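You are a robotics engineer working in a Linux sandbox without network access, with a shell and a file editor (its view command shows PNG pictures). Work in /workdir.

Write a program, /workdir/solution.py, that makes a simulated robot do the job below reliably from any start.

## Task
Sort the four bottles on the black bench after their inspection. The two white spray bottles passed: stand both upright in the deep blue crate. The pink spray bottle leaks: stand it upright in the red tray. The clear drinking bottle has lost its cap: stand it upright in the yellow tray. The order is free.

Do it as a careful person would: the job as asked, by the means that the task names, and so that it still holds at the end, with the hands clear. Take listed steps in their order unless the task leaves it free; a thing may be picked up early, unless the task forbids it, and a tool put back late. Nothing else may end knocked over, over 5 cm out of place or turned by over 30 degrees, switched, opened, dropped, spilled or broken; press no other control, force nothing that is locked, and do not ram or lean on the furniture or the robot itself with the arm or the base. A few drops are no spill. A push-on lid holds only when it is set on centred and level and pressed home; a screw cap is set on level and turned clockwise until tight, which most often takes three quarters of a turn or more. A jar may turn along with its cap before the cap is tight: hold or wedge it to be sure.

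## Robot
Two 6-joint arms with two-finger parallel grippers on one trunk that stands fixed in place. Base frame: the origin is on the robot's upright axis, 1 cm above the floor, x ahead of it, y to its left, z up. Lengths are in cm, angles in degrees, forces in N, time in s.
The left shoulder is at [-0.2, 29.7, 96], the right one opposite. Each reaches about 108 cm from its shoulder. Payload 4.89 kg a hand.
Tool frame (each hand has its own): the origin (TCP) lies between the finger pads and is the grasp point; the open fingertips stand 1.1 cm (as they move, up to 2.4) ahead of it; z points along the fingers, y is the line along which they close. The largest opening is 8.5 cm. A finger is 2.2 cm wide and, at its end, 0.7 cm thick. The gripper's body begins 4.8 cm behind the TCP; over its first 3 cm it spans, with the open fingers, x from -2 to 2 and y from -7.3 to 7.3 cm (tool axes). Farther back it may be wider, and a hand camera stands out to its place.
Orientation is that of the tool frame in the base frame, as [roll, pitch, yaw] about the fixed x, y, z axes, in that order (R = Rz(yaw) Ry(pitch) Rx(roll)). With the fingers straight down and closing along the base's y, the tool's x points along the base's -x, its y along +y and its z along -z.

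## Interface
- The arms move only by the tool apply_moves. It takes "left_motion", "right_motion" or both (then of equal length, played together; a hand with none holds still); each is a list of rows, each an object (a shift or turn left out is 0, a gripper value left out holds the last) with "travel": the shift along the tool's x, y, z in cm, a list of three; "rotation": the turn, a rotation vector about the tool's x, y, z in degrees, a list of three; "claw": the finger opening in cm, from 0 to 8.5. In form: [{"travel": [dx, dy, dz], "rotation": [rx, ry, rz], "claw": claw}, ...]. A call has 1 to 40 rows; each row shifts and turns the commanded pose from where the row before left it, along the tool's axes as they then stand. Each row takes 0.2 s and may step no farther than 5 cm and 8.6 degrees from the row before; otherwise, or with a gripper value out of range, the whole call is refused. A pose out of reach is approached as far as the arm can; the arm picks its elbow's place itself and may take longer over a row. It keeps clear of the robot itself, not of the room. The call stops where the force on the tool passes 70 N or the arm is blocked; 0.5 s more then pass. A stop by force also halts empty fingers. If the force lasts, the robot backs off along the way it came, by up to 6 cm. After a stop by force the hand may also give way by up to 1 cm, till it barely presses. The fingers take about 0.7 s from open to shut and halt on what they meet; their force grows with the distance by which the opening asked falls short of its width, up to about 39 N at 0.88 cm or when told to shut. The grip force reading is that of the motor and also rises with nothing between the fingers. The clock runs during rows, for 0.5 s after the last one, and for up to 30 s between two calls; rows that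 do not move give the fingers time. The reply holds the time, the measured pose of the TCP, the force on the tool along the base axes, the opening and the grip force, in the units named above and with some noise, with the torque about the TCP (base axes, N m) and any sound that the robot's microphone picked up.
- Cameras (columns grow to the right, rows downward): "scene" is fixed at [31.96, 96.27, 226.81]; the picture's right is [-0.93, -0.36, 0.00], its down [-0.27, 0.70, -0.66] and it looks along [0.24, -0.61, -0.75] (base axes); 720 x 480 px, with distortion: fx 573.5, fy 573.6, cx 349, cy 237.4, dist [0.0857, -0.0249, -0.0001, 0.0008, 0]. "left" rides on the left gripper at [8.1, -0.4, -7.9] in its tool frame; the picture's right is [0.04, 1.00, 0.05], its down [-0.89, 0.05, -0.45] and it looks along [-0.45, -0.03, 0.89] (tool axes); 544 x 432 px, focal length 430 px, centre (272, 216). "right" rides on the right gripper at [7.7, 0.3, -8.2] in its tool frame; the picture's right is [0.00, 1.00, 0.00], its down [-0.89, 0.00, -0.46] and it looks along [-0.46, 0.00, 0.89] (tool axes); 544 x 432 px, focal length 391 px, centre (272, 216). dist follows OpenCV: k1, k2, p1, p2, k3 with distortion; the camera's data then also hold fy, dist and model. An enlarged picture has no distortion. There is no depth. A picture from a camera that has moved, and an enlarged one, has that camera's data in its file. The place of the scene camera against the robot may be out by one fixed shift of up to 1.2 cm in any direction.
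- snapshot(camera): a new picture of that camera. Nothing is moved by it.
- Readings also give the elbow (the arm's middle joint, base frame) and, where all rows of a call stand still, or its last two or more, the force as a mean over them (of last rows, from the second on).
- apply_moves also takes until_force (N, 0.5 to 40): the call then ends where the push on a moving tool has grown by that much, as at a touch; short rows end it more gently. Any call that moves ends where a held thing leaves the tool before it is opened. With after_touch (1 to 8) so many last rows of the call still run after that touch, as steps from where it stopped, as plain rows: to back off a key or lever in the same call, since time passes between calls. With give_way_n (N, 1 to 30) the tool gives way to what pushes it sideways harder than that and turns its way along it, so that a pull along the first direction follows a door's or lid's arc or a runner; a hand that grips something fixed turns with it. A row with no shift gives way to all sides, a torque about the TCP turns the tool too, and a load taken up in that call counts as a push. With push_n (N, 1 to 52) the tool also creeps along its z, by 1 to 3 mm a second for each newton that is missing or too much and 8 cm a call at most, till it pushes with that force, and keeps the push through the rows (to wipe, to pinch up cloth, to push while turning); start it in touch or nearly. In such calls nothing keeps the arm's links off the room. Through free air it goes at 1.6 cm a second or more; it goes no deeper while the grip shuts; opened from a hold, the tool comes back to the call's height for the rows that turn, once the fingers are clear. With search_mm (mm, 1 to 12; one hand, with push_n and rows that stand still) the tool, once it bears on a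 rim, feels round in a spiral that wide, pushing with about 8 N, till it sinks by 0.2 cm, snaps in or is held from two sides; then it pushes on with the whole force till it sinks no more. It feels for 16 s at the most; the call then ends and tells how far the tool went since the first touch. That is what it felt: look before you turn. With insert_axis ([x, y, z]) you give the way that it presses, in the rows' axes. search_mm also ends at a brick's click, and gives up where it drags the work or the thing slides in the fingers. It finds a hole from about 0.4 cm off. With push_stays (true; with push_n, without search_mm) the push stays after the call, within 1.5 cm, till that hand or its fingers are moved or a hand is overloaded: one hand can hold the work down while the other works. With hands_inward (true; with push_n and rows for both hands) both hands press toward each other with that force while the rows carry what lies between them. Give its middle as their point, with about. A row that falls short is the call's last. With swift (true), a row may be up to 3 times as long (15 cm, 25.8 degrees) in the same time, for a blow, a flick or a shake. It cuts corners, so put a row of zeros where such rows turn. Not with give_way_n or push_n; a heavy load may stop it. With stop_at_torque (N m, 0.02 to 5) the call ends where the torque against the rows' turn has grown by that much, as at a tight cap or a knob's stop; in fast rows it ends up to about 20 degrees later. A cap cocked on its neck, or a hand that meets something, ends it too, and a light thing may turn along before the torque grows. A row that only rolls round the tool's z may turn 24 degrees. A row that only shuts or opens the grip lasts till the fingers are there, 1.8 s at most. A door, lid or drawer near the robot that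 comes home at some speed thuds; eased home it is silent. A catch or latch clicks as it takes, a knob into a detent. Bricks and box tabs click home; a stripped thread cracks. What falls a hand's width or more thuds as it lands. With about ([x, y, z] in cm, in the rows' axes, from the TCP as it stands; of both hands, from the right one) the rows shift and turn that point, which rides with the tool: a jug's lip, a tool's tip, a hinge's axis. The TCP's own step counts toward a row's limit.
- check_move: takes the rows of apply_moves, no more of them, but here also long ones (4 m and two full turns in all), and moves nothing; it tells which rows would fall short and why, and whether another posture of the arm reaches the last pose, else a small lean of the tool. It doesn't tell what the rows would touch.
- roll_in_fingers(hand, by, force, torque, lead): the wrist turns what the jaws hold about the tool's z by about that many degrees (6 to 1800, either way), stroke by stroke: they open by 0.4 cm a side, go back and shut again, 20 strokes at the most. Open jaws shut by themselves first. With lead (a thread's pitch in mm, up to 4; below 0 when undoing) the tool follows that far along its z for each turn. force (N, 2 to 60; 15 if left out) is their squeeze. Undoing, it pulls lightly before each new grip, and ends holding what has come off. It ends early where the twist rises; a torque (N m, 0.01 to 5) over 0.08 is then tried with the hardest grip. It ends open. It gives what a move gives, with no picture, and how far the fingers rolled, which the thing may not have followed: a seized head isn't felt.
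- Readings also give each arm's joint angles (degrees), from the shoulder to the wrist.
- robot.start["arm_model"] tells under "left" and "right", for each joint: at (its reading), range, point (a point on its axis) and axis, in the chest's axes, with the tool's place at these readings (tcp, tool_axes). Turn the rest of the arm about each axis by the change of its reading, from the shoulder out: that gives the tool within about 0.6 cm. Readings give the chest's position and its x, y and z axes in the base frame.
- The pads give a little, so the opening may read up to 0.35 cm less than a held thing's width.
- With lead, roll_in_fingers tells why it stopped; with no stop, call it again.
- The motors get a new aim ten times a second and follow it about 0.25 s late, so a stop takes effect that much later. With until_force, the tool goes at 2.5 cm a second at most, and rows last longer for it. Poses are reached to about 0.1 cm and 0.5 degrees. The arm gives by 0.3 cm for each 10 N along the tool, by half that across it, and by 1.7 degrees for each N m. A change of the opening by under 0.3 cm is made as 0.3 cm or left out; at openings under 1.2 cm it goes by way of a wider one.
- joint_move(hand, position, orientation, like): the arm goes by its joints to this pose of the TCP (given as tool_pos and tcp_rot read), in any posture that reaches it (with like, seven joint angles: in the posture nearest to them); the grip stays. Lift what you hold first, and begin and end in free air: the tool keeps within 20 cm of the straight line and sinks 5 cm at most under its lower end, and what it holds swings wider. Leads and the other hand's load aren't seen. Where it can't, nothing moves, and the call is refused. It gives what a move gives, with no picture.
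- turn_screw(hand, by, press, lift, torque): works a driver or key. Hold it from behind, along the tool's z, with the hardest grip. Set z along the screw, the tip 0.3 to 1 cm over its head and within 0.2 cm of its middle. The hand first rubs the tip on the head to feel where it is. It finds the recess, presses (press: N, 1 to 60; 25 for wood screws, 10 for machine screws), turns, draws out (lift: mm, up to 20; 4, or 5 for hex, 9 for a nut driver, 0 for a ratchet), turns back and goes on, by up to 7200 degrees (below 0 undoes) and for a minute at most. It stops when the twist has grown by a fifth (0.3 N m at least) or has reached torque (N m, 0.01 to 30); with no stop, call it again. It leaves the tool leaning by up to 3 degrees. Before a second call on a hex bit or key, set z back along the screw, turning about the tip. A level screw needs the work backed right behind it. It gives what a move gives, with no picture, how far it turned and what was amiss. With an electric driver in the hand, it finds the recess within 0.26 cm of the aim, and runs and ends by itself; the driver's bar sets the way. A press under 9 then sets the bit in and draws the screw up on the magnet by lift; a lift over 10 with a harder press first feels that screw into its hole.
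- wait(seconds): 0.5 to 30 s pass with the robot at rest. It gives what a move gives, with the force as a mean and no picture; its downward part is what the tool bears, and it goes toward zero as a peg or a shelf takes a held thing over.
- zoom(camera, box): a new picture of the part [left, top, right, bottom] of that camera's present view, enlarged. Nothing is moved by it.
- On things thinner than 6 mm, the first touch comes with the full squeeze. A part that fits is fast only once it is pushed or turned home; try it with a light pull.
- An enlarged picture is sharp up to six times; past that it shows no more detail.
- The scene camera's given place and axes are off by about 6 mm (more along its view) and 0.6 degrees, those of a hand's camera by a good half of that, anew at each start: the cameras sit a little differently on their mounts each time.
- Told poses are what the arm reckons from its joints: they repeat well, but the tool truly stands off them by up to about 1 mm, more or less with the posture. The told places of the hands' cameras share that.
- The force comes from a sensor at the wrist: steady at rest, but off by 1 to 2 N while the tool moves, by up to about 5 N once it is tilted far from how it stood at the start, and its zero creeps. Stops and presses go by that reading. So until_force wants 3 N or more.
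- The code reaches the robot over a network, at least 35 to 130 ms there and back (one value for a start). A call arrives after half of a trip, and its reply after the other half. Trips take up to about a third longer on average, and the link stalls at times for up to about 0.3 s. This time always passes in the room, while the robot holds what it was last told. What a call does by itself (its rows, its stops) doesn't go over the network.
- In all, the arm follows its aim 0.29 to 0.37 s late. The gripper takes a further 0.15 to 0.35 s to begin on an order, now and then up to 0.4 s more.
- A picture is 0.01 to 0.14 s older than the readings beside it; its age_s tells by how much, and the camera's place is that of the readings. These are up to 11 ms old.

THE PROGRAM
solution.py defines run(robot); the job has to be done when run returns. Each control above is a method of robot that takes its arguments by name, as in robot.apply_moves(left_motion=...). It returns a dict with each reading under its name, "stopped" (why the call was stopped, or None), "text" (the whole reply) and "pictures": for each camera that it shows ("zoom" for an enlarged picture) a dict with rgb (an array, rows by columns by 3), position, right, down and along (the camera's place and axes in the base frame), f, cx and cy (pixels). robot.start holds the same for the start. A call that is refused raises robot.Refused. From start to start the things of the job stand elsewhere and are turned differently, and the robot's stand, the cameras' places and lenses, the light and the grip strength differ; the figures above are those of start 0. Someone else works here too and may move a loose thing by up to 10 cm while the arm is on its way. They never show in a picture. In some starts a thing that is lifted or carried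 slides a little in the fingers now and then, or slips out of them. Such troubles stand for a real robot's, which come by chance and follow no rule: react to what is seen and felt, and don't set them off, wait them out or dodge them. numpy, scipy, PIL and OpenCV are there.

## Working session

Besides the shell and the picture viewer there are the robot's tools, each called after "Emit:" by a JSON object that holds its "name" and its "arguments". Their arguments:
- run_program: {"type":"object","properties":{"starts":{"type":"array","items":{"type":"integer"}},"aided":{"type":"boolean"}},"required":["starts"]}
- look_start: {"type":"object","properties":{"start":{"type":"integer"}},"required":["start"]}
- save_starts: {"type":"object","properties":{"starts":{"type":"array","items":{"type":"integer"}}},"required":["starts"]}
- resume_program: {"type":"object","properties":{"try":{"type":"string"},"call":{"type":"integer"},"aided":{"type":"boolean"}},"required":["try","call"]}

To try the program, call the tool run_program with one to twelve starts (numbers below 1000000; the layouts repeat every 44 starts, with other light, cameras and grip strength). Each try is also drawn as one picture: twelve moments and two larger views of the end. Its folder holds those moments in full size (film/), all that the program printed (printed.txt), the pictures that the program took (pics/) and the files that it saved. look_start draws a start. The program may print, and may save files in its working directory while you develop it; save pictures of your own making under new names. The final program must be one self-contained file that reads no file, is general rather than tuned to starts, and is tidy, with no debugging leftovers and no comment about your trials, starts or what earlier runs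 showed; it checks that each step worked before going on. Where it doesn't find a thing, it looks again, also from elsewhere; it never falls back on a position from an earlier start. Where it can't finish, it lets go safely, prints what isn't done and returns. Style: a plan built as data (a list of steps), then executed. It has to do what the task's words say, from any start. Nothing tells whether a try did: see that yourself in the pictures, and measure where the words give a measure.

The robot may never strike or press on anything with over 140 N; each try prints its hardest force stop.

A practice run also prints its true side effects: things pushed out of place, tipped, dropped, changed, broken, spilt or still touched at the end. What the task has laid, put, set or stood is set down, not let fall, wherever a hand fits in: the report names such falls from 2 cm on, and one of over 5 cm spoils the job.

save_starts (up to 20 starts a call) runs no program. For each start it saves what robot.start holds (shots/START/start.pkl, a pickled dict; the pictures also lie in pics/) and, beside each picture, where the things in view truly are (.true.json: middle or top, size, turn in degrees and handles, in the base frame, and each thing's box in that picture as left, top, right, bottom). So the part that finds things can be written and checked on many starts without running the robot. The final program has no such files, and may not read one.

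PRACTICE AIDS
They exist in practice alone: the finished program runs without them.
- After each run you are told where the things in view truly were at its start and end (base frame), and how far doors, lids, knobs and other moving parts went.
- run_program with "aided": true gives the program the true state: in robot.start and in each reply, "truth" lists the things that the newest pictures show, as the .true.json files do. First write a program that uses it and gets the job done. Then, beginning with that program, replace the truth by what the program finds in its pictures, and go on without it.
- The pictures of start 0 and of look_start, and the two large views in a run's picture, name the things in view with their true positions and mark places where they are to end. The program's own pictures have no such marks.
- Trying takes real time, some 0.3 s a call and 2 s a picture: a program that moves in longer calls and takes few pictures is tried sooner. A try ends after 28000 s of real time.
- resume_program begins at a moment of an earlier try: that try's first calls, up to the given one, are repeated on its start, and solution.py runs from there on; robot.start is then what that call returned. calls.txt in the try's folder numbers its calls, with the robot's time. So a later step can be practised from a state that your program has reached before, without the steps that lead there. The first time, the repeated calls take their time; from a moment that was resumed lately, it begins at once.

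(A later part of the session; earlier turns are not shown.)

```bash
cd /workdir; cat dev/p0_head.py dev/p1_motion.py
```

```text
"""Sort four inspected bottles into a crate and two trays.

The bench is surveyed with all three cameras and shape models are fitted to the
pictures. From that a plan is built as a list of steps and executed. Every step
checks its outcome; when the bench is not as expected, the plan is built anew.

Lengths are in cm, angles in degrees, forces in N. A tool pose is
[x, y, z, azimuth, tilt]: the fingers point along the azimuth, by the tilt below
level, and close along a level line.
"""
from dataclasses import dataclass, field, replace
from itertools import islice, product

import cv2
import numpy as np
from scipy.sparse import csr_matrix
from scipy.sparse.csgraph import dijkstra
from scipy.spatial import cKDTree
from scipy.spatial.transform import Rotation

PINK = "pink spray bottle"
WHITE_ORANGE = "white spray bottle with the orange collar"
WHITE_TEAL = "white spray bottle with the teal collar"
CLEAR = "clear drinking bottle"
CRATE, RED_TRAY, YELLOW_TRAY = "blue crate", "red tray", "yellow tray"

GOALS = {WHITE_ORANGE: CRATE, WHITE_TEAL: CRATE, PINK: RED_TRAY, CLEAR: YELLOW_TRAY}
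CONTAINERS = (CRATE, RED_TRAY, YELLOW_TRAY)
HANDS = ("left", "right")

# Nominal length, width and height; the fit to the pictures scales them.
SIZES = {PINK: (10.5, 5.8, 27.0), WHITE_ORANGE: (10.5, 5.8, 27.0), WHITE_TEAL: (10.5, 5.8, 27.0),
         CLEAR: (6.4, 6.4, 21.3), CRATE: (40.0, 30.0, 18.0),
         RED_TRAY: (20.0, 15.0, 5.5), YELLOW_TRAY: (20.0, 15.0, 5.5)}
CONTAINER_FLOOR = 0.4
UP = np.array([0.0, 0.0, 1.0])


class Setback(Exception):
    """A step did not work out, or the bench is not as the plan assumed."""


def other_hand(hand):
    return HANDS[1 - HANDS.index(hand)]


def wrap(angle):
    return (angle + 180.0) % 360.0 - 180.0


def heading(angle):
    """Level unit vectors for compass angles."""
    angle = np.radians(angle)
    return np.stack([np.cos(angle), np.sin(angle), np.zeros_like(angle)], -1)


def bearing(vector):
    return np.degrees(np.arctan2(vector[..., 1], vector[..., 0]))


def dot(a, b):
    return np.sum(a * b, -1)


def norm(a):
    return np.linalg.norm(a, axis=-1)


def upright(yaw):
    """The axes of a thing that stands, turned by yaw."""
    return np.column_stack([heading(yaw), heading(yaw + 90.0), UP])


@dataclass
class Thing:
    """A bottle or container: the middle of its foot and its axes (x toward a nozzle)."""
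    name: str
    foot: np.ndarray
    axes: np.ndarray
    scale: np.ndarray = field(default_factory=lambda: np.ones(3))

    @property
    def yaw(self):
        return float(bearing(self.axes[:, 0]))

    @property
    def lean(self):
        return float(np.degrees(np.arccos(np.clip(self.axes[2, 2], -1, 1))))

    @property
    def fallen(self):
        return self.lean > 8.0

    @property
    def size(self):
        return self.scale * SIZES[self.name]

    def lean_toward(self, azimuth):
        return np.degrees(np.arctan2(heading(azimuth) @ self.axes[:, 2], self.axes[2, 2]))

    def to_base(self, points):
        return (np.asarray(points) * self.scale) @ self.axes.T + self.foot

    def to_own(self, points):
        return (np.asarray(points) - self.foot) @ self.axes


def container_at(things, foot, margin=0.0):
    """The name of the container that this point lies in by the margin, or None."""
    for name in CONTAINERS:
        if name in things and np.all(np.abs(things[name].to_own(foot)[:2]) < things[name].size[:2] / 2 - margin):
            return name
    return None


# ---------------------------------------------------------------- arms and paths

JOINT_LOW = np.array([-100.0, -42.0, 14.0, -55.0, 22.0, -165.0])
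JOINT_HIGH = np.array([100.0, 85.0, 150.0, 235.0, 144.0, 165.0])
WRIST_RADIUS_MIN = 20.0
WRIST_SPHERES = 9     # so many of the hand's spheres come before those of the fingers
RANDOM = np.random.default_rng(0)
POSE_METRIC = np.array([1.0, 1.0, 1.0, 0.35, 0.35])


def tool_axes(poses):
    """The tool's x, y and z axes at these poses."""
    tilt = np.radians(poses[..., 4:5])
    z = heading(poses[..., 3]) * np.cos(tilt) - UP * np.sin(tilt)
    y = heading(poses[..., 3] + 90.0)
    return np.cross(y, z), y, z


def tool_frame(pose):
    return np.column_stack(tool_axes(pose))


def backed(pose, distance):
    """The pose drawn back along the fingers."""
    return shifted(pose, -distance * tool_axes(pose)[2])


def shifted(pose, shift):
    result = np.array(pose, float)
    result[..., :3] += shift
    return result


def line(start, end, spacing=2.0):
    count = int(np.ceil(norm((end - start) * POSE_METRIC) / spacing))
    return np.linspace(start, end, max(count, 1) + 1)


def hand_spheres(gap):
    """Spheres (x, y, z, radius) in the tool frame that cover wrist, gripper and camera."""
    body = [(0, 0, z, 4.3) for z in (-27, -23, -19, -15, -11.5)]
    body += [(0, 0, -8, 3.4), (8, 0, -8.3, 2.5), (5.3, 0, -11, 1.6), (-5, 0, -8.5, 2.3)]
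    finger = [(0.35, 1.0, 1.1), (0.45, -1.0, 1.2), (1.6, -3.2, 1.8), (1.9, -5.8, 2.1)]
    return np.array(body + [(0, side * (gap / 2 + out), z, radius)
                            for side in (-1, 1) for out, z, radius in finger], float)


def finger_corners(gap, side):
    """The corners, in the tool frame, of a body that encloses one finger."""
    tip = np.interp(gap, (0, 3, 6, 8.5), (2.4, 2.3, 1.85, 1.1))
    sections = ((0.3, 1.45, 1.0), (-3.5, 1.55, 2.4), (-6.5, 2.2, 4.5))
    return np.array([(x, side * (gap / 2 + y), tip + z)
                     for z, half, thick in sections for x in (-half, half) for y in (-0.4, thick)])


def bottle_spheres(bottle):
    """Spheres in the base frame that cover a bottle."""
    if bottle.name == CLEAR:
        spheres = [(0, 0, z, 3.5) for z in (2.2, 5.5, 9, 12.5)] + [(0, 0, 17, 2.3)]
    else:
        spheres = [(x, 0, z, 3.2) for x in (-2.5, 2.5) for z in (2, 5.5, 9.5)]
        spheres += [(0, 0, 14, 3.4), (0, 0, 19, 2.0), (4, 0, 22, 2.0), (4, 0, 25.5, 2.0), (-2.5, 0, 24.5, 2.3)]
    spheres = np.array(spheres, float)
    return np.column_stack([bottle.to_base(spheres[:, :3]), spheres[:, 3]])


def in_tool(spheres, pose):
    return np.column_stack([(spheres[:, :3] - pose[:3]) @ tool_frame(pose), spheres[:, 3]])


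def block(middle, yaw, half, rounding=0.0):
    """An upright box with rounded edges, as a row of an obstacle table."""
    return [*middle, *heading(yaw)[:2], *(np.asarray(half) - rounding), rounding]


def thing_blocks(thing):
    """The boxes that cover a bottle or the walls of a container."""
    length, width, height = thing.size
    if thing.name in CONTAINERS:
        wall = 1.0 if thing.name == CRATE else 0.2
        walls = [((s * (length / 2 - wall), 0, height / 2), (wall, width / 2, height / 2)) for s in (-1, 1)]
        walls += [((0, s * (width / 2 - wall), height / 2), (length / 2, wall, height / 2)) for s in (-1, 1)]
        return [block(thing.foot + thing.axes @ middle, thing.yaw, half) for middle, half in walls]
    if thing.fallen:
        return [block(middle, 0, [radius] * 3, radius) for *middle, radius in bottle_spheres(thing)]
    if thing.name == CLEAR:
        parts = [((0, 0, 7), (3.2, 3.2, 10), 3.2), ((0, 0, 18), (1.7, 1.7, 4), 1.7)]
    else:
        parts = [((0, 0, 5.5), (5.3, 2.9, 8), 2.3), ((0, 0, 14), (3.2, 2.3, 3), 2.0),
                 ((0, 0, 20), (1.7, 1.7, 4.5), 1.7), ((0.85, 0, 24.7), (5, 1.3, 2.3), 0.5),
                 ((4.1, 0, 22), (0.7, 0.7, 2.4), 0.3)]
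    return [block(thing.to_base(middle), thing.yaw, half * thing.scale, rounding)
            for middle, half, rounding in parts]


def block_distance(points, blocks):
    """The distance of each point to the nearest of the boxes."""
    points, blocks = np.asarray(points, np.float32), np.asarray(blocks, np.float32)
    dx, dy, dz = (points[..., k, None] - blocks[:, k] for k in range(3))
    u = np.maximum(np.abs(dx * blocks[:, 3] + dy * blocks[:, 4]) - blocks[:, 5], 0)
    v = np.maximum(np.abs(dy * blocks[:, 3] - dx * blocks[:, 4]) - blocks[:, 6], 0)
    w = np.maximum(np.abs(dz) - blocks[:, 7], 0)
    return (np.sqrt(u * u + v * v + w * w) - blocks[:, 8]).min(-1)


def sphere_gap(first, second):
    """The least gap between two sets of spheres, for each pose."""
    a, b = first[..., :3], second[..., :3]
    square = dot(a, a)[..., :, None] + dot(b, b)[..., None, :] - 2 * a @ np.swapaxes(b, -1, -2)
    return (np.sqrt(np.maximum(square, 0)) - first[..., :, None, 3] - second[..., None, :, 3]).min((-1, -2))


# The robot's mast, head and mounting plate, and the limit of the free floor on its right.
FIXED_BLOCKS = [block((-6, 0, 115), 0, (5, 5, 40), 5), block((0, 0, 157), 0, (13, 13, 15), 3),
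                block((3, 0, 78), 0, (15, 56, 8)), block((0, -140, 120), 0, (45, 50, 120))]


class Arm:
    """Closed-form kinematics of one arm in its elbow-up posture."""

    def __init__(self, hand, start):
        model = start["arm_model"][hand]
        points, axes = np.array(model["point"]), np.array(model["axis"])
        self.side = 1.0 if hand == "left" else -1.0
        self.base = np.array(start["chest position"]) + points[0]
        self.shoulder_offset = norm(points[1] - points[0])
        self.upper = norm(np.cross(points[3] - points[1], axes[1]))
        self.fore = norm(np.cross(points[4] - points[3], axes[1]))
        self.offset = abs((points[5] - points[0]) @ axes[1])
        self.wrist = abs((points[6] - points[5]) @ axes[5])
        self.tool = abs((np.array(model["tcp"]) - points[5]) @ axes[6])

    def around(self, outward, radius, height, tilt, turn=0.0):
        """A pose by its angle (away from the other arm) and distance from this arm's base."""
        azimuth = self.side * outward
        x, y, _ = self.base + radius * heading(azimuth)
        return np.array([x, y, self.base[2] + height, azimuth + self.side * turn, tilt])

    def facing(self, poses):
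        """The same poses, with the azimuth counted from the side that faces away from the base."""
        poses = np.array(poses, float)
        radial = bearing(poses[..., :3] - self.base)
        poses[..., 3] = radial + wrap(poses[..., 3] - radial)
        return poses

    def solve(self, poses, tool_spheres):
        """For each pose: joint angles, their slack to the limits, and spheres on links and tool."""
        x, y, z = tool_axes(poses)
        hub = poses[:, :3] - self.tool * z - self.base
        radius = norm(hub[:, :2])
        swing = bearing(hub) + self.side * np.degrees(np.arcsin(self.offset / np.maximum(radius, self.offset)))
        ahead, inward = heading(swing), heading(swing - self.side * 90.0)
        link = self.side * np.cross(inward, z)
        link /= np.maximum(norm(link), 1e-9)[:, None]
        wrist = hub - self.wrist * link - self.offset * inward
        bend = np.arccos(np.clip((dot(wrist, wrist) - self.upper ** 2 - self.fore ** 2)
                                 / (2 * self.upper * self.fore), -1, 1))
        lean = (np.arctan2(dot(wrist, ahead), wrist[:, 2])
                - np.arctan2(self.fore * np.sin(bend), self.upper + self.fore * np.cos(bend)))
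        pitch = np.degrees(lean + bend - np.arctan2(-link[:, 2], dot(link, ahead)))
        roll = np.arctan2(self.side * dot(x, np.cross(z, link)), -dot(x, link))
        joints = np.column_stack([wrap(-self.side * swing), np.degrees(lean), np.degrees(bend),
                                  wrap(pitch - 100.0) + 100.0,
                                  np.degrees(np.arccos(np.clip(dot(z, inward), -1, 1))), np.degrees(roll)])
        slack = np.minimum(joints - JOINT_LOW, JOINT_HIGH - joints).min(1)
        slack = np.minimum(slack, 3 * (radius - WRIST_RADIUS_MIN))

        elbow = self.upper * (ahead * np.sin(lean)[:, None] + UP * np.cos(lean)[:, None])
        links = [(0 * inward, 7.5), ((self.shoulder_offset + 3) * inward, 7.5)]
        links += [(elbow * part + self.shoulder_offset * inward, size)
                  for part, size in ((0, 7), (0.2, 6.5), (0.4, 5.5), (0.6, 5.5), (0.8, 6.5), (1, 7.5))]
        links += [(elbow + 7 * inward, 6.5), (elbow, 6.5)]
        links += [(elbow + (wrist - elbow) * part, 4.8) for part in np.linspace(0.15, 0.9, 7)]
        links += [(wrist + step * inward, 4.4) for step in (-2, 2.5, 7.5)]
        links += [(wrist + self.offset * inward + step * link, 4.4) for step in (-2.5, 1.5, 5.5)]
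        arm = np.stack([np.column_stack([centre + self.base, np.full(len(poses), size)])
                        for centre, size in links], 1)
        tool = np.empty((len(poses), len(tool_spheres), 4))
        tool[..., :3] = poses[:, None, :3] + tool_spheres[:, :3] @ np.stack([x, y, z], 1)
        tool[..., 3] = tool_spheres[:, 3]
        return joints, slack, arm, tool

    def spheres(self, pose, tool_spheres):
        _, _, arm, tool = self.solve(pose[None], tool_spheres)
        return np.vstack([arm[0], tool[0]])


@dataclass
class Space:
    """What one arm, with what its hand holds, has to keep clear of."""
    arm: Arm
    blocks: list
    other_arm: np.ndarray
    tool_spheres: np.ndarray
    wanted: float = 5.0   # the room that a path keeps where it can
    climb: float = 0.0    # by how much each cm of height makes a path dearer

    def clearance(self, poses):
        """The room to spare at each pose; below zero where it collides or is out of reach."""
        poses = np.asarray(poses)
        _, slack, arm, tool = self.arm.solve(poses.reshape(-1, 5), self.tool_spheres)
        room = np.where(slack < 0, -1.0, 1.5 + slack / 3)
        good = slack >= 0
        if good.any():
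            arm, tool = arm[good], tool[good]
            spheres = np.concatenate([arm, tool], 1)
            distances = block_distance(spheres[..., :3], self.blocks) - spheres[..., 3]
            distances[:, :4] *= 5.0       # the shoulder hardly moves, so it needs little room
            room[good] = np.min([room[good], distances.min(1), sphere_gap(spheres, self.other_arm) - 4.0,
                                 sphere_gap(tool[:, 3:], arm[:, :16])], 0)
        return room.reshape(poses.shape[:-1])

    def path(self, start, goal):
        """Waypoints from start to goal, or None."""
        ends = self.clearance(np.array([start, goal]))
        least = min(1.0, ends.min() - 0.2)

        def strain(poses, room):
            return (1.0 + 12.0 * np.clip(1.0 - room / self.wanted, 0, None) ** 2
                    + self.climb * (poses[:, 2] - min(start[2], goal[2])))

        def cost(a, b):
            room = self.clearance(line(a, b))
            if room.min() < least or abs(b[3] - a[3]) > 170:
                return np.inf
            return 2.0 + norm((b - a) * POSE_METRIC) * strain(line(a, b), room).mean()

        if ends[1] < 0:
            return None
        if cost(start, goal) < 3.0 + 1.1 * norm((goal - start) * POSE_METRIC):
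            return [start, goal]
        for count, spread in ((900, 1.0), (4000, 1.8)):
            nodes = self._samples(start, goal, count, spread)
            room = self.clearance(nodes)
            keep = np.r_[True, True, room[2:] > max(least, 0.5)]
            route = self._search(nodes[keep], strain(nodes[keep], room[keep]), cost)
            if route is not None:
                return self._straightened(route, cost)
        return None

    def _samples(self, start, goal, count, spread):
        above = [shifted(end, UP * rise) for end in (start, goal) for rise in range(3, 34, 3)]
        nodes = start + RANDOM.uniform(-0.1, 1.1, (count, 1)) * (goal - start)
        nodes[:, :2] += RANDOM.normal(0, 11 * spread, (count, 2))
        nodes[:, 2] = np.maximum(nodes[:, 2] + 40 * RANDOM.uniform(0, 1, count) ** 1.3 - 8, min(start[2], goal[2]))
        nodes[:, 3] += RANDOM.uniform(0, 1, count) ** 2 * (bearing(nodes[:, :3] - self.arm.base) - nodes[:, 3])
        nodes[:, 3] += RANDOM.normal(0, 12 * spread, count)
        return np.vstack([start, goal, above, nodes])

    @staticmethod
    def _search(nodes, strain, cost):
        """The cheapest route from node 0 to node 1; an edge is checked only once it is needed."""
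        count = len(nodes)
        scaled = nodes * POSE_METRIC
        near = cKDTree(scaled).query(scaled, min(16, count))[1]
        pairs = np.column_stack([np.repeat(np.arange(count), near.shape[1]), near.ravel()])
        first, second = np.unique(np.sort(pairs[pairs[:, 0] != pairs[:, 1]]), axis=0).T
        weights = 2.0 + norm(scaled[first] - scaled[second]) * (strain[first] + strain[second]) * 0.55
        unchecked = {pair: k for k, pair in enumerate(zip(first, second))}
        for _ in range(400):
            graph = csr_matrix((weights, (first, second)), (count, count))
            total, before = dijkstra(graph, directed=False, indices=1, return_predecessors=True)
            if not np.isfinite(total[0]):
                return None
            route = [0]
            while route[-1] != 1:
                route.append(before[route[-1]])
            fresh = [pair for pair in map(tuple, np.sort(np.column_stack([route[:-1], route[1:]])))
                     if pair in unchecked]
            if not fresh:
                return nodes[route]
            for pair in fresh:
                weights[unchecked.pop(pair)] = cost(*nodes[list(pair)])
        return None

    @staticmethod
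    def _straightened(route, cost):
        best = [(0.0, [route[0]])]
        for pose in route[1:]:
            best.append(min(((total + cost(way[-1], pose), way + [pose]) for total, way in best),
                            key=lambda option: option[0]))
        return best[-1][1]


def motion_rows(position, frame, waypoints, stride):
    """Rows for apply_moves that lead from the measured pose through the waypoints, eased at corners."""
    rows, waypoints = [], np.array(waypoints)
    waypoints[1:, 3] = waypoints[0, 3] + np.cumsum(wrap(np.diff(waypoints[:, 3])))
    for start, end in zip(waypoints[:-1], waypoints[1:]):
        length = max(norm((end - start)[:3]), norm((end - start)[3:]) / 1.7)
        steps = np.convolve(np.ones(max(int(np.ceil(length / stride)), 1)), np.ones(3))
        for part in np.cumsum(steps) / steps.sum():
            pose = start + part * (end - start)
            turn = Rotation.from_matrix(frame.T @ tool_frame(pose)).as_rotvec(degrees=True)
            turn *= min(1.0, 8.5 / max(norm(turn), 1e-9))
            rows.append({"travel": (frame.T @ (pose[:3] - position)).tolist(), "rotation": turn.tolist()})
            position, frame = pose[:3], frame @ Rotation.from_rotvec(turn, degrees=True).as_matrix()
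    return rows
```

```bash
cd /workdir; cat dev/p2_vision.py
```

```text
# ---------------------------------------------------------------- pictures and shape models

UNSEEN, DARK, GREY, WHITE, GREEN, ROSE, RED, ORANGE, YELLOW, TEAL, BLUE, OTHER = COLOURS = range(12)

BLUR_BIAS = 0.5       # blur makes bright and coloured things look larger by so many pixels
EDGE_NOISE = {name: 0.3 if name == CRATE else 0.15 if name == CLEAR else 0.08 for name in SIZES}

# Colour, range of hue, least saturation; later rows win.
HUES = [(OTHER, -90, 270, 0.25), (GREEN, 53.5, 170, 0.25), (ROSE, -50, 2, 0.15), (RED, -20, 13, 0.52),
        (RED, 2, 13, 0.35), (ORANGE, 13, 33, 0.35), (YELLOW, 33, 53.5, 0.45), (YELLOW, 33, 62, 0.78),
        (TEAL, 170, 200, 0.3), (BLUE, 208, 245, 0.3)]


def white_balanced(rgb):
    """The picture as floats, with the cast removed that its dark greys show."""
    image = cv2.GaussianBlur(rgb.astype(np.float32), (0, 0), 0.7) / 255 + 0.008
    pixels = image[::4, ::4].reshape(-1, 3)
    tints = np.log(pixels[(pixels.min(1) > 0.1) & (pixels.max(1) < 0.6)])
    tints -= tints.mean(1, keepdims=True)
    cast = np.zeros(3, np.float32)
    for radius in (0.25, 0.15, 0.1, 0.1):
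        near = tints[norm(tints - cast) < radius]
        if len(near) > 50:
            cast = np.median(near, 0)
    unclipped = np.clip((1.0 - image.min(2, keepdims=True)) / 0.15, 0, 1)
    return image * np.exp(-cast * unclipped)


def colour_labels(image):
    hue, saturation, value = cv2.split(cv2.cvtColor(image, cv2.COLOR_RGB2HSV))
    hue = (hue + 90) % 360 - 90
    labels = (DARK + np.digitize(value, (0.4, 0.54))).astype(np.uint8)
    for colour, low, high, least in HUES:
        labels[(hue >= low) & (hue < high) & (saturation > least) & (saturation * value > 0.06)] = colour
    labels[(labels == ROSE) & (value < 0.35)] = DARK
    labels[(labels == GREEN) & (value > 0.92) & (hue < 65)] = YELLOW
    return labels


class View:
    """One picture: its colours, without the robot's own parts, and where it was taken from."""

    def __init__(self, camera, picture, correction):
        self.camera, self.correction = camera, correction
        self.told_position = np.array(picture["position"], float)
        self.told_axes = np.column_stack([picture[axis] for axis in ("right", "down", "along")])
        self.focal = np.array([picture["f"], picture.get("fy", picture["f"])])
        self.centre = np.array([picture["cx"], picture["cy"]]) - 0.5
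        rgb = np.ascontiguousarray(picture["rgb"], np.uint8)
        if picture.get("dist") is not None:
            lens = np.vstack([np.column_stack([np.diag(self.focal), self.centre]), UP])
            rgb = cv2.undistort(rgb, lens, np.array(picture["dist"], float))
        image = white_balanced(rgb)
        self.paleness = image.min(2)
        self.labels = colour_labels(image)
        blank = (rgb.max(2) == 0).astype(np.uint8)
        self.labels[cv2.morphologyEx(blank, cv2.MORPH_OPEN, np.ones((3, 3))) > 0] = UNSEEN
        self.labels[[0, -1]] = self.labels[:, [0, -1]] = UNSEEN
        self.align()

    def align(self):
        """Applies the camera's correction: a shift and a turn in its own axes."""
        self.position = self.told_position + self.told_axes @ self.correction[:3]
        self.axes = self.told_axes @ Rotation.from_rotvec(self.correction[3:]).as_matrix()

    def project(self, points):
        local = (points - self.position) @ self.axes
        return local[..., :2] / np.maximum(local[..., 2:], 0.01) * self.focal + self.centre

    def pixel_index(self, points):
        pixels = np.clip(self.project(points) + 0.5, 0, np.array(self.labels.shape[::-1]) - 1).astype(int)
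        return pixels[..., 1], pixels[..., 0]

    def colours_at(self, points):
        return self.labels[self.pixel_index(points)]

    def hide(self, points, image=None):
        """Blanks out the convex body with these corners."""
        points = points[(points - self.position) @ self.axes[:, 2] > 1.0]
        if len(points) > 2:
            cv2.fillConvexPoly(self.labels if image is None else image, cv2.convexHull(self.project(points).astype(np.int32)), UNSEEN)

    def hide_spheres(self, spheres, margin):
        for sphere in spheres:
            self.hide(sphere[:3] + (sphere[3] + margin) * BALL)

    def screened(self, points, blocks):
        """Which of the points have one of the boxes between them and the camera."""
        if not len(blocks):
            return np.zeros(len(points), bool)
        blocks = np.asarray(blocks)
        along = np.column_stack([blocks[:, 3:5], np.zeros(len(blocks))])
        axes = np.stack([along, np.cross(UP, along), np.broadcast_to(UP, along.shape)], 1)
        eye = np.einsum("bij,bj->bi", axes, self.position - blocks[:, :3])
        rays = np.einsum("bij,pj->pbi", axes, points - self.position) + 1e-9
        half = (blocks[:, 5:8] + 0.9 * blocks[:, 8:]) * np.sign(rays)
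        enter, leave = ((-half - eye) / rays).max(2), ((half - eye) / rays).min(2)
        return ((enter < leave) & (enter > 0) & (enter < 1)).any(1)


@dataclass
class Part:
    """A convex piece of a thing: its corners, points well inside it, and the colours it may show."""
    corners: np.ndarray
    marks: np.ndarray
    colours: tuple


def loft(colours, rings, squareness=2.0, spokes=4):
    """A part given by level rings (height, half length, half width)."""
    angles = np.radians(np.arange(0, 360, 15))
    ring = np.column_stack([np.cos(angles), np.sin(angles)])
    ring = np.sign(ring.round(6)) * np.abs(ring) ** (2.0 / squareness)
    rings = np.array(rings, float)
    corners = [(*(point * half), z) for z, *half in rings for point in ring]
    inner = np.clip(rings[:, 0], min(rings[0, 0] + 1, rings[:, 0].mean()), max(rings[-1, 0] - 1, rings[:, 0].mean()))
    marks = [(*(point * np.maximum(half - 1.1, 0)), z) for z, half in zip(inner, rings[:, 1:])
             for point in ring[::len(ring) // spokes]]
    return Part(np.array(corners), np.array(marks), colours)


def slab(colours, side_view, half_width, marks):
    """A flat part given by its outline as seen from the side."""
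    corners = [(x, y, z) for x, z in side_view for y in (-half_width, half_width)]
    return Part(np.array(corners), np.array([(x, 0.0, z) for x, z in marks]), colours)


def spray_parts(body, trim):
    return [loft((body, trim, WHITE), [(0, 4.7, 2.4), (1, 5.28, 2.9), (5, 5.28, 2.9), (9, 5.28, 2.9)], 2.6),
            loft((body,), [(9, 5.28, 2.9), (10, 5.25, 2.87), (11.5, 4.8, 2.65), (13, 4.0, 2.3), (15, 2.9, 2.0),
                           (17.7, 1.45, 1.45)], 2.5, 6),
            loft((body,), [(17.5, 1.4, 1.4), (20.7, 1.4, 1.4)], spokes=1),
            loft((trim,), [(20.6, 1.6, 1.6), (22.5, 1.6, 1.6)], spokes=2),
            slab((WHITE,), [(-3.95, 23.1), (-3.2, 25.6), (-2.4, 26.5), (3.5, 26.95), (4.6, 26.8), (4.6, 24.9),
                            (-3.4, 22.6)], 1.13, [(-3, 24), (-2, 25.3), (0, 25.2), (2, 25.5), (3.6, 25.7)]),
            slab((trim,), [(4.6, 25), (5.85, 25), (5.85, 26.6), (4.6, 26.6)], 0.8, [(5.2, 25.5), (5.3, 26)]),
            slab((trim,), [(3.3, 24.3), (4.1, 24.3), (4.75, 22), (4.6, 19.9), (3.9, 19.9)], 0.6,
                 [(4.3, 20.8), (4.3, 22)])]


def tray_parts(colour):
    return [loft((colour,), [(0, 10, 7.5), (5.5, 10, 7.5)], 200.0, 24)]


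BALL = loft((), [(np.sin(a), np.cos(a), np.cos(a)) for a in np.radians([-80, -45, -15, 15, 45, 80])]).corners[::3]
MODELS = {PINK: spray_parts(ROSE, TEAL), WHITE_ORANGE: spray_parts(WHITE, ORANGE), WHITE_TEAL: spray_parts(WHITE, TEAL),
          CLEAR: [loft((WHITE, GREY), [(z, r, r) for z, r in ((0, 2.75), (1.5, 3.1), (6, 3.15), (8, 3.2),
                                                               (10, 3.2), (12.5, 3.15), (14.5, 2.75), (17.4, 1.7))]),
                  loft((YELLOW,), [(19.5, 1.45, 1.45), (19.8, 1.45, 1.45)], spokes=1)],
          CRATE: [loft((BLUE,), [(0, 18.65, 13.6), (8, 18.7, 13.65), (16.3, 18.75, 13.7)], 30.0, 24),
                  loft((BLUE,), [(16.3, 19.85, 14.9), (17.9, 19.85, 14.9)], 16.0, 24)],
          RED_TRAY: tray_parts(RED), YELLOW_TRAY: tray_parts(YELLOW)}


def colour_votes(colours):
    """How much each colour in a picture speaks for a part of these colours being there."""
    votes = np.full(len(COLOURS), -0.4)
    votes[[UNSEEN, OTHER, DARK, GREEN]] = 0.0, 0.0, -1.5, -1.5
    if WHITE in colours:
        votes[GREY] = 0.3
    votes[list(colours)] = 1.0
    return votes


def outline(thing, view):
    """Points on the thing's silhouette, the outward normals there, and the parts they belong to."""
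    pieces, cones = [], []
    for index, part in enumerate(MODELS[thing.name]):
        corners = thing.to_base(part.corners)
        rays = corners - view.position
        sight = rays.mean(0) / norm(rays.mean(0))
        flat = rays / np.maximum(rays @ sight, 0.1)[:, None] @ np.linalg.svd(sight[None])[2][1:].T
        first = rays[cv2.convexHull(1000 * flat.astype(np.float32), returnPoints=False)[:, 0]]
        edges = np.roll(first, -1, 0) - first
        normals = np.cross(first, edges)
        normals *= (-np.sign(normals @ sight) / np.maximum(norm(normals), 1e-9))[:, None]
        run = np.r_[0, np.cumsum(norm(np.cross(edges, sight)))]
        at = np.interp(np.arange(0.1, run[-1], max(0.6, run[-1] / 90)), run, np.arange(len(run)))
        edge = at.astype(int)
        pieces.append((first[edge] + edges[edge] * (at % 1)[:, None], normals[edge], np.full(len(edge), index)))
        cones.append(normals)
    rays, normals, parts = map(np.concatenate, zip(*pieces))
    outer = np.all([((rays + 0.25 * normals) @ cone.T).max(1) > 0.1 for cone in cones], 0)
    return rays[outer] + view.position, normals[outer], parts[outer]


def find_edges(thing, view, blocks, reach):
    """For the visible points of the silhouette: normals, how far out the picture's edge lies, and how surely."""
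    points, normals, parts = outline(thing, view)
    visible = view.colours_at(points) != UNSEEN
    visible[visible] = ~view.screened(points[visible], blocks)
    points, normals, parts = points[visible], normals[visible], parts[visible]
    if not len(points):
        return points, normals, np.zeros(0), np.zeros(0)
    pixel = norm(points - view.position) / view.focal[0]
    step = np.maximum(0.6 * pixel, reach / 10)
    probes = points[:, None] + (step[:, None] * np.arange(-13, 14))[..., None] * normals[:, None]
    labels = view.colours_at(probes)
    shows = np.array([[colour in part.colours for colour in COLOURS] for part in MODELS[thing.name]])[parts]
    paleness = cv2.remap(view.paleness, view.project(probes).astype(np.float32), None, cv2.INTER_LINEAR)
    inside = np.maximum(np.take_along_axis(shows, labels, 1) & (labels > WHITE), 1.6 * paleness * shows[:, [WHITE]])
    fall = (inside[:, 1:-3] - inside[:, 3:-1]) + 0.5 * (inside[:, :-4] - inside[:, 4:])
    fall[(labels[:, :-4] == UNSEEN) | (labels[:, 4:] == UNSEEN)] = 0
    offsets = np.arange(-11, 12)
    best = np.argmax(fall * np.exp(-0.5 * (offsets / 7.0) ** 2), 1)
    peak = np.maximum(fall, 0) ** 2 * (np.abs(offsets - offsets[best, None]) <= 2)
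    found = step * (peak @ offsets) / (peak.sum(1) + 1e-9) - BLUR_BIAS * pixel
    return points, normals, found, np.clip((np.sqrt(peak.max(1)) - 0.08) / 0.4, 0, 1)


def blocks_without(things, name):
    return [b for other in things.values() if other.name != name for b in thing_blocks(other)]


def has_room(thing, others):
    """False for a bottle that would lie inside another one."""
    return thing.name in CONTAINERS or all(sphere_gap(bottle_spheres(thing), bottle_spheres(other)) > -2.5
                                           for other in others.values() if other.name in GOALS)


def in_sight(thing, view):
    return np.any(view.colours_at(thing.to_base(np.vstack([part.marks for part in MODELS[thing.name]]))) != UNSEEN)


def adjust(things, views, others, reaches, height_spread=0.01, calibrate=False):
    """The things moved so that their silhouettes meet the edges in the views.

    The unknowns are one shared change of height, then place, turn and size of each
    thing and, when calibrating, the correction of each camera.
    """
    cameras = {view.camera: view.correction for view in views} if calibrate else {}
    spreads = [height_spread]
    for thing in things:
        spreads += [3.0, 3.0, 1.0, 0.15, 0.15, 0.5] if thing.fallen else [3.0, 3.0, 1e-4, 1e-5, 1e-5, 0.5]
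        spreads += [0.05 if thing.name == CRATE else 0.002] * 3
    for camera in cameras:
        spreads += [1.0] * 3 + [0.01] * 3 if camera == "scene" else [0.25] * 3 + [0.005] * 3
    stiffness = 1.0 / np.square(spreads)
    state = np.concatenate([np.zeros(1 + 9 * len(things)), *cameras.values()])
    for reach in reaches:
        everything = {**others, **{thing.name: thing for thing in things}}
        equations = [(np.zeros((0, len(state))), [], [], [])]
        for index, thing in enumerate(things):
            blocks = blocks_without(everything, thing.name)
            for view in (view for view in views if in_sight(thing, view)):
                points, normals, found, sureness = find_edges(thing, view, blocks, reach)
                rows = np.zeros((len(points), len(state)))
                rows[:, 0] = normals[:, 2]
                rows[:, 1 + 9 * index:10 + 9 * index] = np.hstack([
                    normals, np.cross(points - thing.foot, normals), normals @ thing.axes * thing.to_own(points)])
                if calibrate:
                    first = 1 + 9 * len(things) + 6 * list(cameras).index(view.camera)
                    rows[:, first:first + 6] = -np.hstack([normals @ view.axes,
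                                                           np.cross(points - view.position, normals) @ view.axes])
                noise = EDGE_NOISE[thing.name] + norm(points - view.position) / view.focal[0]
                equations.append((rows, found, noise, sureness * 30.0 / (30.0 + sureness.sum())))
        rows, found, noise, weights = map(np.concatenate, zip(*equations))
        change = np.zeros(len(state))
        for slack in (reach, reach / 2, reach / 4):
            trust = weights / noise ** 2 / (1 + ((found - rows @ change) / np.maximum(slack, noise)) ** 2) ** 2
            change = np.linalg.solve(rows.T * trust @ rows + np.diag(stiffness),
                                     rows.T @ (trust * found) - stiffness * state)
        state += change
        of_things, of_cameras = np.split(change[1:], [9 * len(things)])
        things = [Thing(thing.name, thing.foot + shift + change[0] * UP,
                        Rotation.from_rotvec(turn).as_matrix() @ thing.axes, thing.scale * (1 + growth))
                  for thing, (shift, turn, growth) in zip(things, of_things.reshape(-1, 3, 3))]
        for correction, own in zip(cameras.values(), of_cameras.reshape(-1, 6)):
            correction += own
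        for view in views:
            view.align()
    return things


def likeness(thing, views, others, if_unseen=0.0):
    """How well the views bear the thing out, up to 1: the worst of its colours, its trim and its outline."""
    blocks = blocks_without(others, thing.name)
    body, trim, edges = [2 * if_unseen - 1] * 6, [1.0] * 2, [if_unseen] * 16
    for view in (view for view in views if in_sight(thing, view)):
        for part in MODELS[thing.name]:
            marks = thing.to_base(part.marks)
            colours = view.colours_at(marks[~view.screened(marks, blocks)])
            if part.colours in ((TEAL,), (ORANGE,)):
                trim.extend(1.5 * (colours[~np.isin(colours, (UNSEEN, WHITE, GREY, ROSE))] == part.colours[0]))
            else:
                body.extend(colour_votes(part.colours)[colours[colours != UNSEEN]])
        points, _, found, sureness = find_edges(thing, view, blocks, 1.0)
        tolerance = 0.2 + EDGE_NOISE[thing.name] + norm(points - view.position) / view.focal[0]
        edges.extend(np.sqrt(sureness) * (np.abs(found) < tolerance))
    return min(0.5 + 0.5 * np.mean(body), np.mean(trim), np.mean(edges))


class Ballot:
    """What colours the views show at each point of a 1 cm grid over a piece of the bench."""

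    def __init__(self, views, middle, half):
        self.views = views
        xs, ys = (np.arange(-size, size + 1.0) for size in half)
        self.ground = (middle + np.stack(np.meshgrid(xs, ys, [0.0], indexing="ij"), -1))[:, :, 0]
        self.layers = {}

    def colours(self, level):
        if level not in self.layers:
            self.layers[level] = np.array([view.colours_at(self.ground + level * UP) for view in self.views])
        return self.layers[level]

    def evidence(self, colours, level):
        if (colours, level) not in self.layers:
            shown = self.colours(level)
            mean = colour_votes(colours)[shown].sum(0) / ((shown != UNSEEN).sum(0) + 1.0)
            self.layers[colours, level] = np.pad(mean.astype(np.float32), 30)
        return self.layers[colours, level]

    def candidates(self, postures, allowed, count):
        """The allowed places, and the postures there, that the colours speak for most."""
        rows, columns = self.ground.shape[:2]
        scores = np.zeros((len(postures), rows, columns), np.float32)
        for score, posture in zip(scores, postures):
            for part in MODELS[posture.name]:
                for x, y, z in np.rint(posture.to_base(part.marks)).astype(int):
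                    score += (self.evidence(part.colours, z)[30 + x:30 + x + rows, 30 + y:30 + y + columns]
                              / np.float32(np.sqrt(len(part.marks))))
        scores[:, ~allowed] = -np.inf
        for _ in range(count):
            index, row, column = np.unravel_index(np.argmax(scores), scores.shape)
            yield replace(postures[index], foot=postures[index].foot + self.ground[row, column])
            alike = np.array([np.sum(posture.axes * postures[index].axes) > 2.0 for posture in postures])
            scores[alike[:, None, None] & (norm(self.ground - self.ground[row, column]) < 5)] = -np.inf


def standing_postures(name):
    yaws = [0.0] if name == CLEAR else np.arange(0.0, 180.0, 7.5) if name in CONTAINERS else np.arange(0.0, 360.0, 15.0)
    return [Thing(name, np.zeros(3), upright(yaw)) for yaw in yaws]


def fallen_postures(name):
    """A bottle that lies on the bench, rests on a rim or leans on a wall, in all directions."""
    postures = []
    for roll in (0.0,) if name == CLEAR else (0.0, 90.0, 180.0, 270.0):
        for lean in (90.0, 70.0, 25.0):
            for toward in np.arange(0.0, 360.0, 12.0):
                axes = Rotation.from_euler("zyz", (roll, lean, toward), degrees=True).as_matrix()
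                postures.append(Thing(name, UP * norm(axes[2, :2] * SIZES[name][:2]) / 2, axes))
    return postures


BENCH_DEPTH = 62.5
CLUTTER_HEIGHT = 18.0


def bench_edges(ballot):
    """The direction from the bench's front to its back, and the place of its front edge along it."""
    shown = ballot.colours(0)
    evidence = np.sign(np.isin(shown, (DARK, RED, YELLOW, BLUE)).sum(0) - 3.0 * (shown == GREEN).sum(0))
    broad = cv2.morphologyEx((evidence > 0).astype(np.uint8), cv2.MORPH_OPEN, np.ones((9, 9)))
    near = cv2.dilate(broad, np.ones((13, 13))) > 0
    bins = np.arange(10.0, 150.0, 0.5)
    options = []
    for facing in np.arange(-70.0, 71.0):
        sums = np.histogram(ballot.ground[near] @ heading(facing), bins, weights=evidence[near])[0]
        sums = np.convolve(sums, np.ones(int(2 * BENCH_DEPTH)), "valid")
        options.append((sums.max(), facing, bins[np.argmax(sums)]))
    return max(options)[1:]


def foreign_map(view, things):
    """For each pixel: 1 on what is neither bench nor room nor one of the things, -1 on bench and room."""
    brightness = np.log(cv2.GaussianBlur(view.paleness, (0, 0), 1.0) + 0.08)
    rough = (cv2.morphologyEx(brightness, cv2.MORPH_GRADIENT, np.ones((5, 5))) > 0.27).astype(np.uint8)
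    rough = cv2.morphologyEx(rough, cv2.MORPH_CLOSE, cv2.getStructuringElement(cv2.MORPH_ELLIPSE, (35, 35)))
    result = np.where((rough > 0) & (view.labels != GREEN), 1.0, -1.0) * (view.labels != UNSEEN)
    for thing in things:
        for part in MODELS[thing.name]:
            view.hide((thing.to_base(part.corners)[:, None] + 0.6 * BALL[::5]).reshape(-1, 3), result)
    return result


@dataclass
class Bench:
    """The bench top: its height, the direction from its front to its back, and its front edge."""
    height: float
    facing: float
    front: float
    bare: np.ndarray      # places with bare top all round
    clutter: list

    def holds(self, points, margin=0.0):
        return np.abs(points @ heading(self.facing) - self.front - BENCH_DEPTH / 2) < BENCH_DEPTH / 2 - margin

    def blocks(self):
        inward = heading(self.facing)
        top = block(inward * (self.front + 50) + UP * (self.height - 25), self.facing, (50, 300, 25))
        curtain = block(inward * (self.front + BENCH_DEPTH + 26) + UP * 150, self.facing, (20, 300, 150))
        return [top, curtain] + self.clutter


def disc(radius):
    return cv2.getStructuringElement(cv2.MORPH_ELLIPSE, (2 * radius + 1, 2 * radius + 1))


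ROUGH_FIT = (3.0, 2.0, 1.2, 0.8, 0.5, 0.4)
FINE_FIT = (1.5, 1.2, 0.8, 0.8, 0.5, 0.3)
REFUTED, CONVINCING, BEYOND_DOUBT = 0.3, 0.5, 0.75      # grades of likeness


class Scene:
    """What is known about the bench and the things on it, kept up to date from pictures."""

    def __init__(self, chest):
        self.corrections = {camera: np.zeros(6) for camera in (*HANDS, "scene")}
        unexplored = block(chest + (85, 0, 15), 0, (50, 200, 15))
        self.bench = Bench(chest[2] + 2.0, 0.0, 30.0, np.zeros((0, 3)), [unexplored])
        self.things = {}
        self.strayed = {}     # things that are no longer where they were, as last known
        self.false_alarms = []

    def is_sorted(self, name):
        bottle = self.things.get(name)
        return bool(bottle) and not bottle.fallen and container_at(self.things, bottle.foot, 2.5) == GOALS[name]

    def missing(self):
        return [name for name in SIZES if name not in self.things]

    def lose(self, name):
        self.strayed[name] = self.things.pop(name)

    def seated(self, thing):
        """The thing at the height at which it rests, if it stands on the bench or in a container."""
        if thing.fallen:
            return thing
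        inside = thing.name in GOALS and container_at(self.things, thing.foot)
        height = self.bench.height + (CONTAINER_FLOOR if inside else 0.0)
        return replace(thing, foot=np.array([*thing.foot[:2], height]), axes=upright(thing.yaw))

    def ballot_at(self, thing, views, half):
        return Ballot(views, np.array([*thing.foot[:2], self.bench.height]), (half, half))

    def best_fit(self, postures, ballot, count, height_spread=0.2):
        """The likeness and the thing, for the place and posture on the ballot's ground that fit best."""
        others = {name: thing for name, thing in self.things.items() if name != postures[0].name}
        allowed = self.bench.holds(ballot.ground)
        for thing in others.values():
            if not (postures[0].fallen and thing.name in CONTAINERS):
                allowed &= block_distance(ballot.ground + 3 * UP, thing_blocks(thing)) > 1.5
        fits = [adjust([self.seated(guess)], ballot.views, others, ROUGH_FIT, height_spread)[0]
                for guess in ballot.candidates(postures, allowed, count)]
        scores = [likeness(fit, ballot.views, others) * (fit.fallen == postures[0].fallen and has_room(fit, others))
                  for fit in fits]
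        return max(scores), fits[np.argmax(scores)]

    def locate(self, name, ballot, height_spread=0.2):
        """Searches the ballot's ground for a thing and notes it if it is there."""
        score, fit = self.best_fit(standing_postures(name), ballot, 2 if name in CONTAINERS else 5, height_spread)
        if name in GOALS and score < BEYOND_DOUBT:
            fallen_score, fallen = self.best_fit(fallen_postures(name), ballot, 8, height_spread)
            if fallen_score > score + 0.03:
                score, fit = fallen_score, fallen
        if score > CONVINCING:
            self.things[name] = fit
            self.strayed.pop(name, None)

    def locate_near(self, name, views):
        last = self.strayed[name]
        self.locate(name, self.ballot_at(last, views, 28))
        if name in self.things and norm(self.things[name].foot - last.foot) < 1.0:
            self.false_alarms.append(name)

    def survey(self, views):
        """Finds bench, things and clutter anew from views all over, and corrects the cameras by them."""
        def fresh_ballot():
            return Ballot(views, np.array([65.0, 15.0, self.bench.height]), (60, 115))

        self.things, self.strayed = {}, {}
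        self.bench.facing, self.bench.front = bench_edges(fresh_ballot())
        for names, height_spread in ((CONTAINERS + (PINK,), 1.0), (SIZES, 0.3)):
            ballot = fresh_ballot()
            for name in names:
                if name not in self.things:
                    self.locate(name, ballot, height_spread)
            before = [self.seated(thing) for thing in self.things.values()]
            after = adjust(before, views, {}, ROUGH_FIT, 2.0, calibrate=True)
            self.bench.height += after[0].foot[2] - before[0].foot[2] if after else 0.0
            self.things = {thing.name: thing for thing in after}
            self.things = {name: thing for name, thing in self.things.items()
                           if likeness(thing, views, self.things) > CONVINCING}
        self.map_clutter(fresh_ballot())

    def map_clutter(self, ballot):
        """Finds what else stands on the bench, and the places that are bare."""
        foreign = [foreign_map(view, self.things.values()) for view in ballot.views]
        votes = np.array([[image[view.pixel_index(ballot.ground + level * UP)]
                           for image, view in zip(foreign, ballot.views)] for level in (0, 3, 6, 9)])
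        seen_bare = ((votes[0] < 0) & np.isin(ballot.colours(0), (DARK, GREY))).any(0)
        standing = ((votes > 0).sum(1) > 3 * (votes < 0).sum(1))[1:].all(0) & self.bench.holds(ballot.ground)
        for thing in self.things.values():
            distance = block_distance(ballot.ground, [block(thing.foot, thing.yaw, thing.size / 2)])
            standing &= distance > 3.0
            seen_bare |= (distance < 2.0) & (thing.name in GOALS)
        standing = cv2.morphologyEx(standing.astype(np.uint8), cv2.MORPH_OPEN, disc(1))
        bare = cv2.morphologyEx(seen_bare.astype(np.uint8), cv2.MORPH_CLOSE, disc(1)) * (1 - standing)
        bare = cv2.erode(bare * self.bench.holds(ballot.ground), disc(7)) > 0
        self.bench.bare = ballot.ground[::5, ::5][bare[::5, ::5]]
        self.bench.clutter = []
        while standing.any():
            density = cv2.filter2D(standing.astype(np.float32), -1, disc(3)) * standing
            middle = ballot.ground[np.unravel_index(np.argmax(density), density.shape)]
            self.bench.clutter.append(block(middle, 0, (3.8, 3.8, CLUTTER_HEIGHT), 3.8))
            standing[norm(ballot.ground - middle) < 5] = 0

    def refit(self, name, views):
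        """Measures a thing anew near where it is thought to be; false if the views do not show it there."""
        fit = adjust([self.seated(self.things[name])], views, self.things, FINE_FIT, 0.2)[0]
        if likeness(fit, views, self.things, REFUTED) < CONVINCING:
            return False
        self.things[name] = fit
        return True

    def has_moved(self, name, views):
        """Whether the views show the thing's place empty, or show it better at another place nearby."""
        thing = self.things[name]
        score = likeness(thing, views, self.things, 1.0)
        if thing.fallen or not REFUTED < score < BEYOND_DOUBT:
            return score <= REFUTED
        rival_score, rival = self.best_fit([replace(thing, foot=np.zeros(3))], self.ballot_at(thing, views, 13), 2)
        return rival_score > max(score + 0.08, CONVINCING) and norm(rival.foot - thing.foot) > 1.8
```

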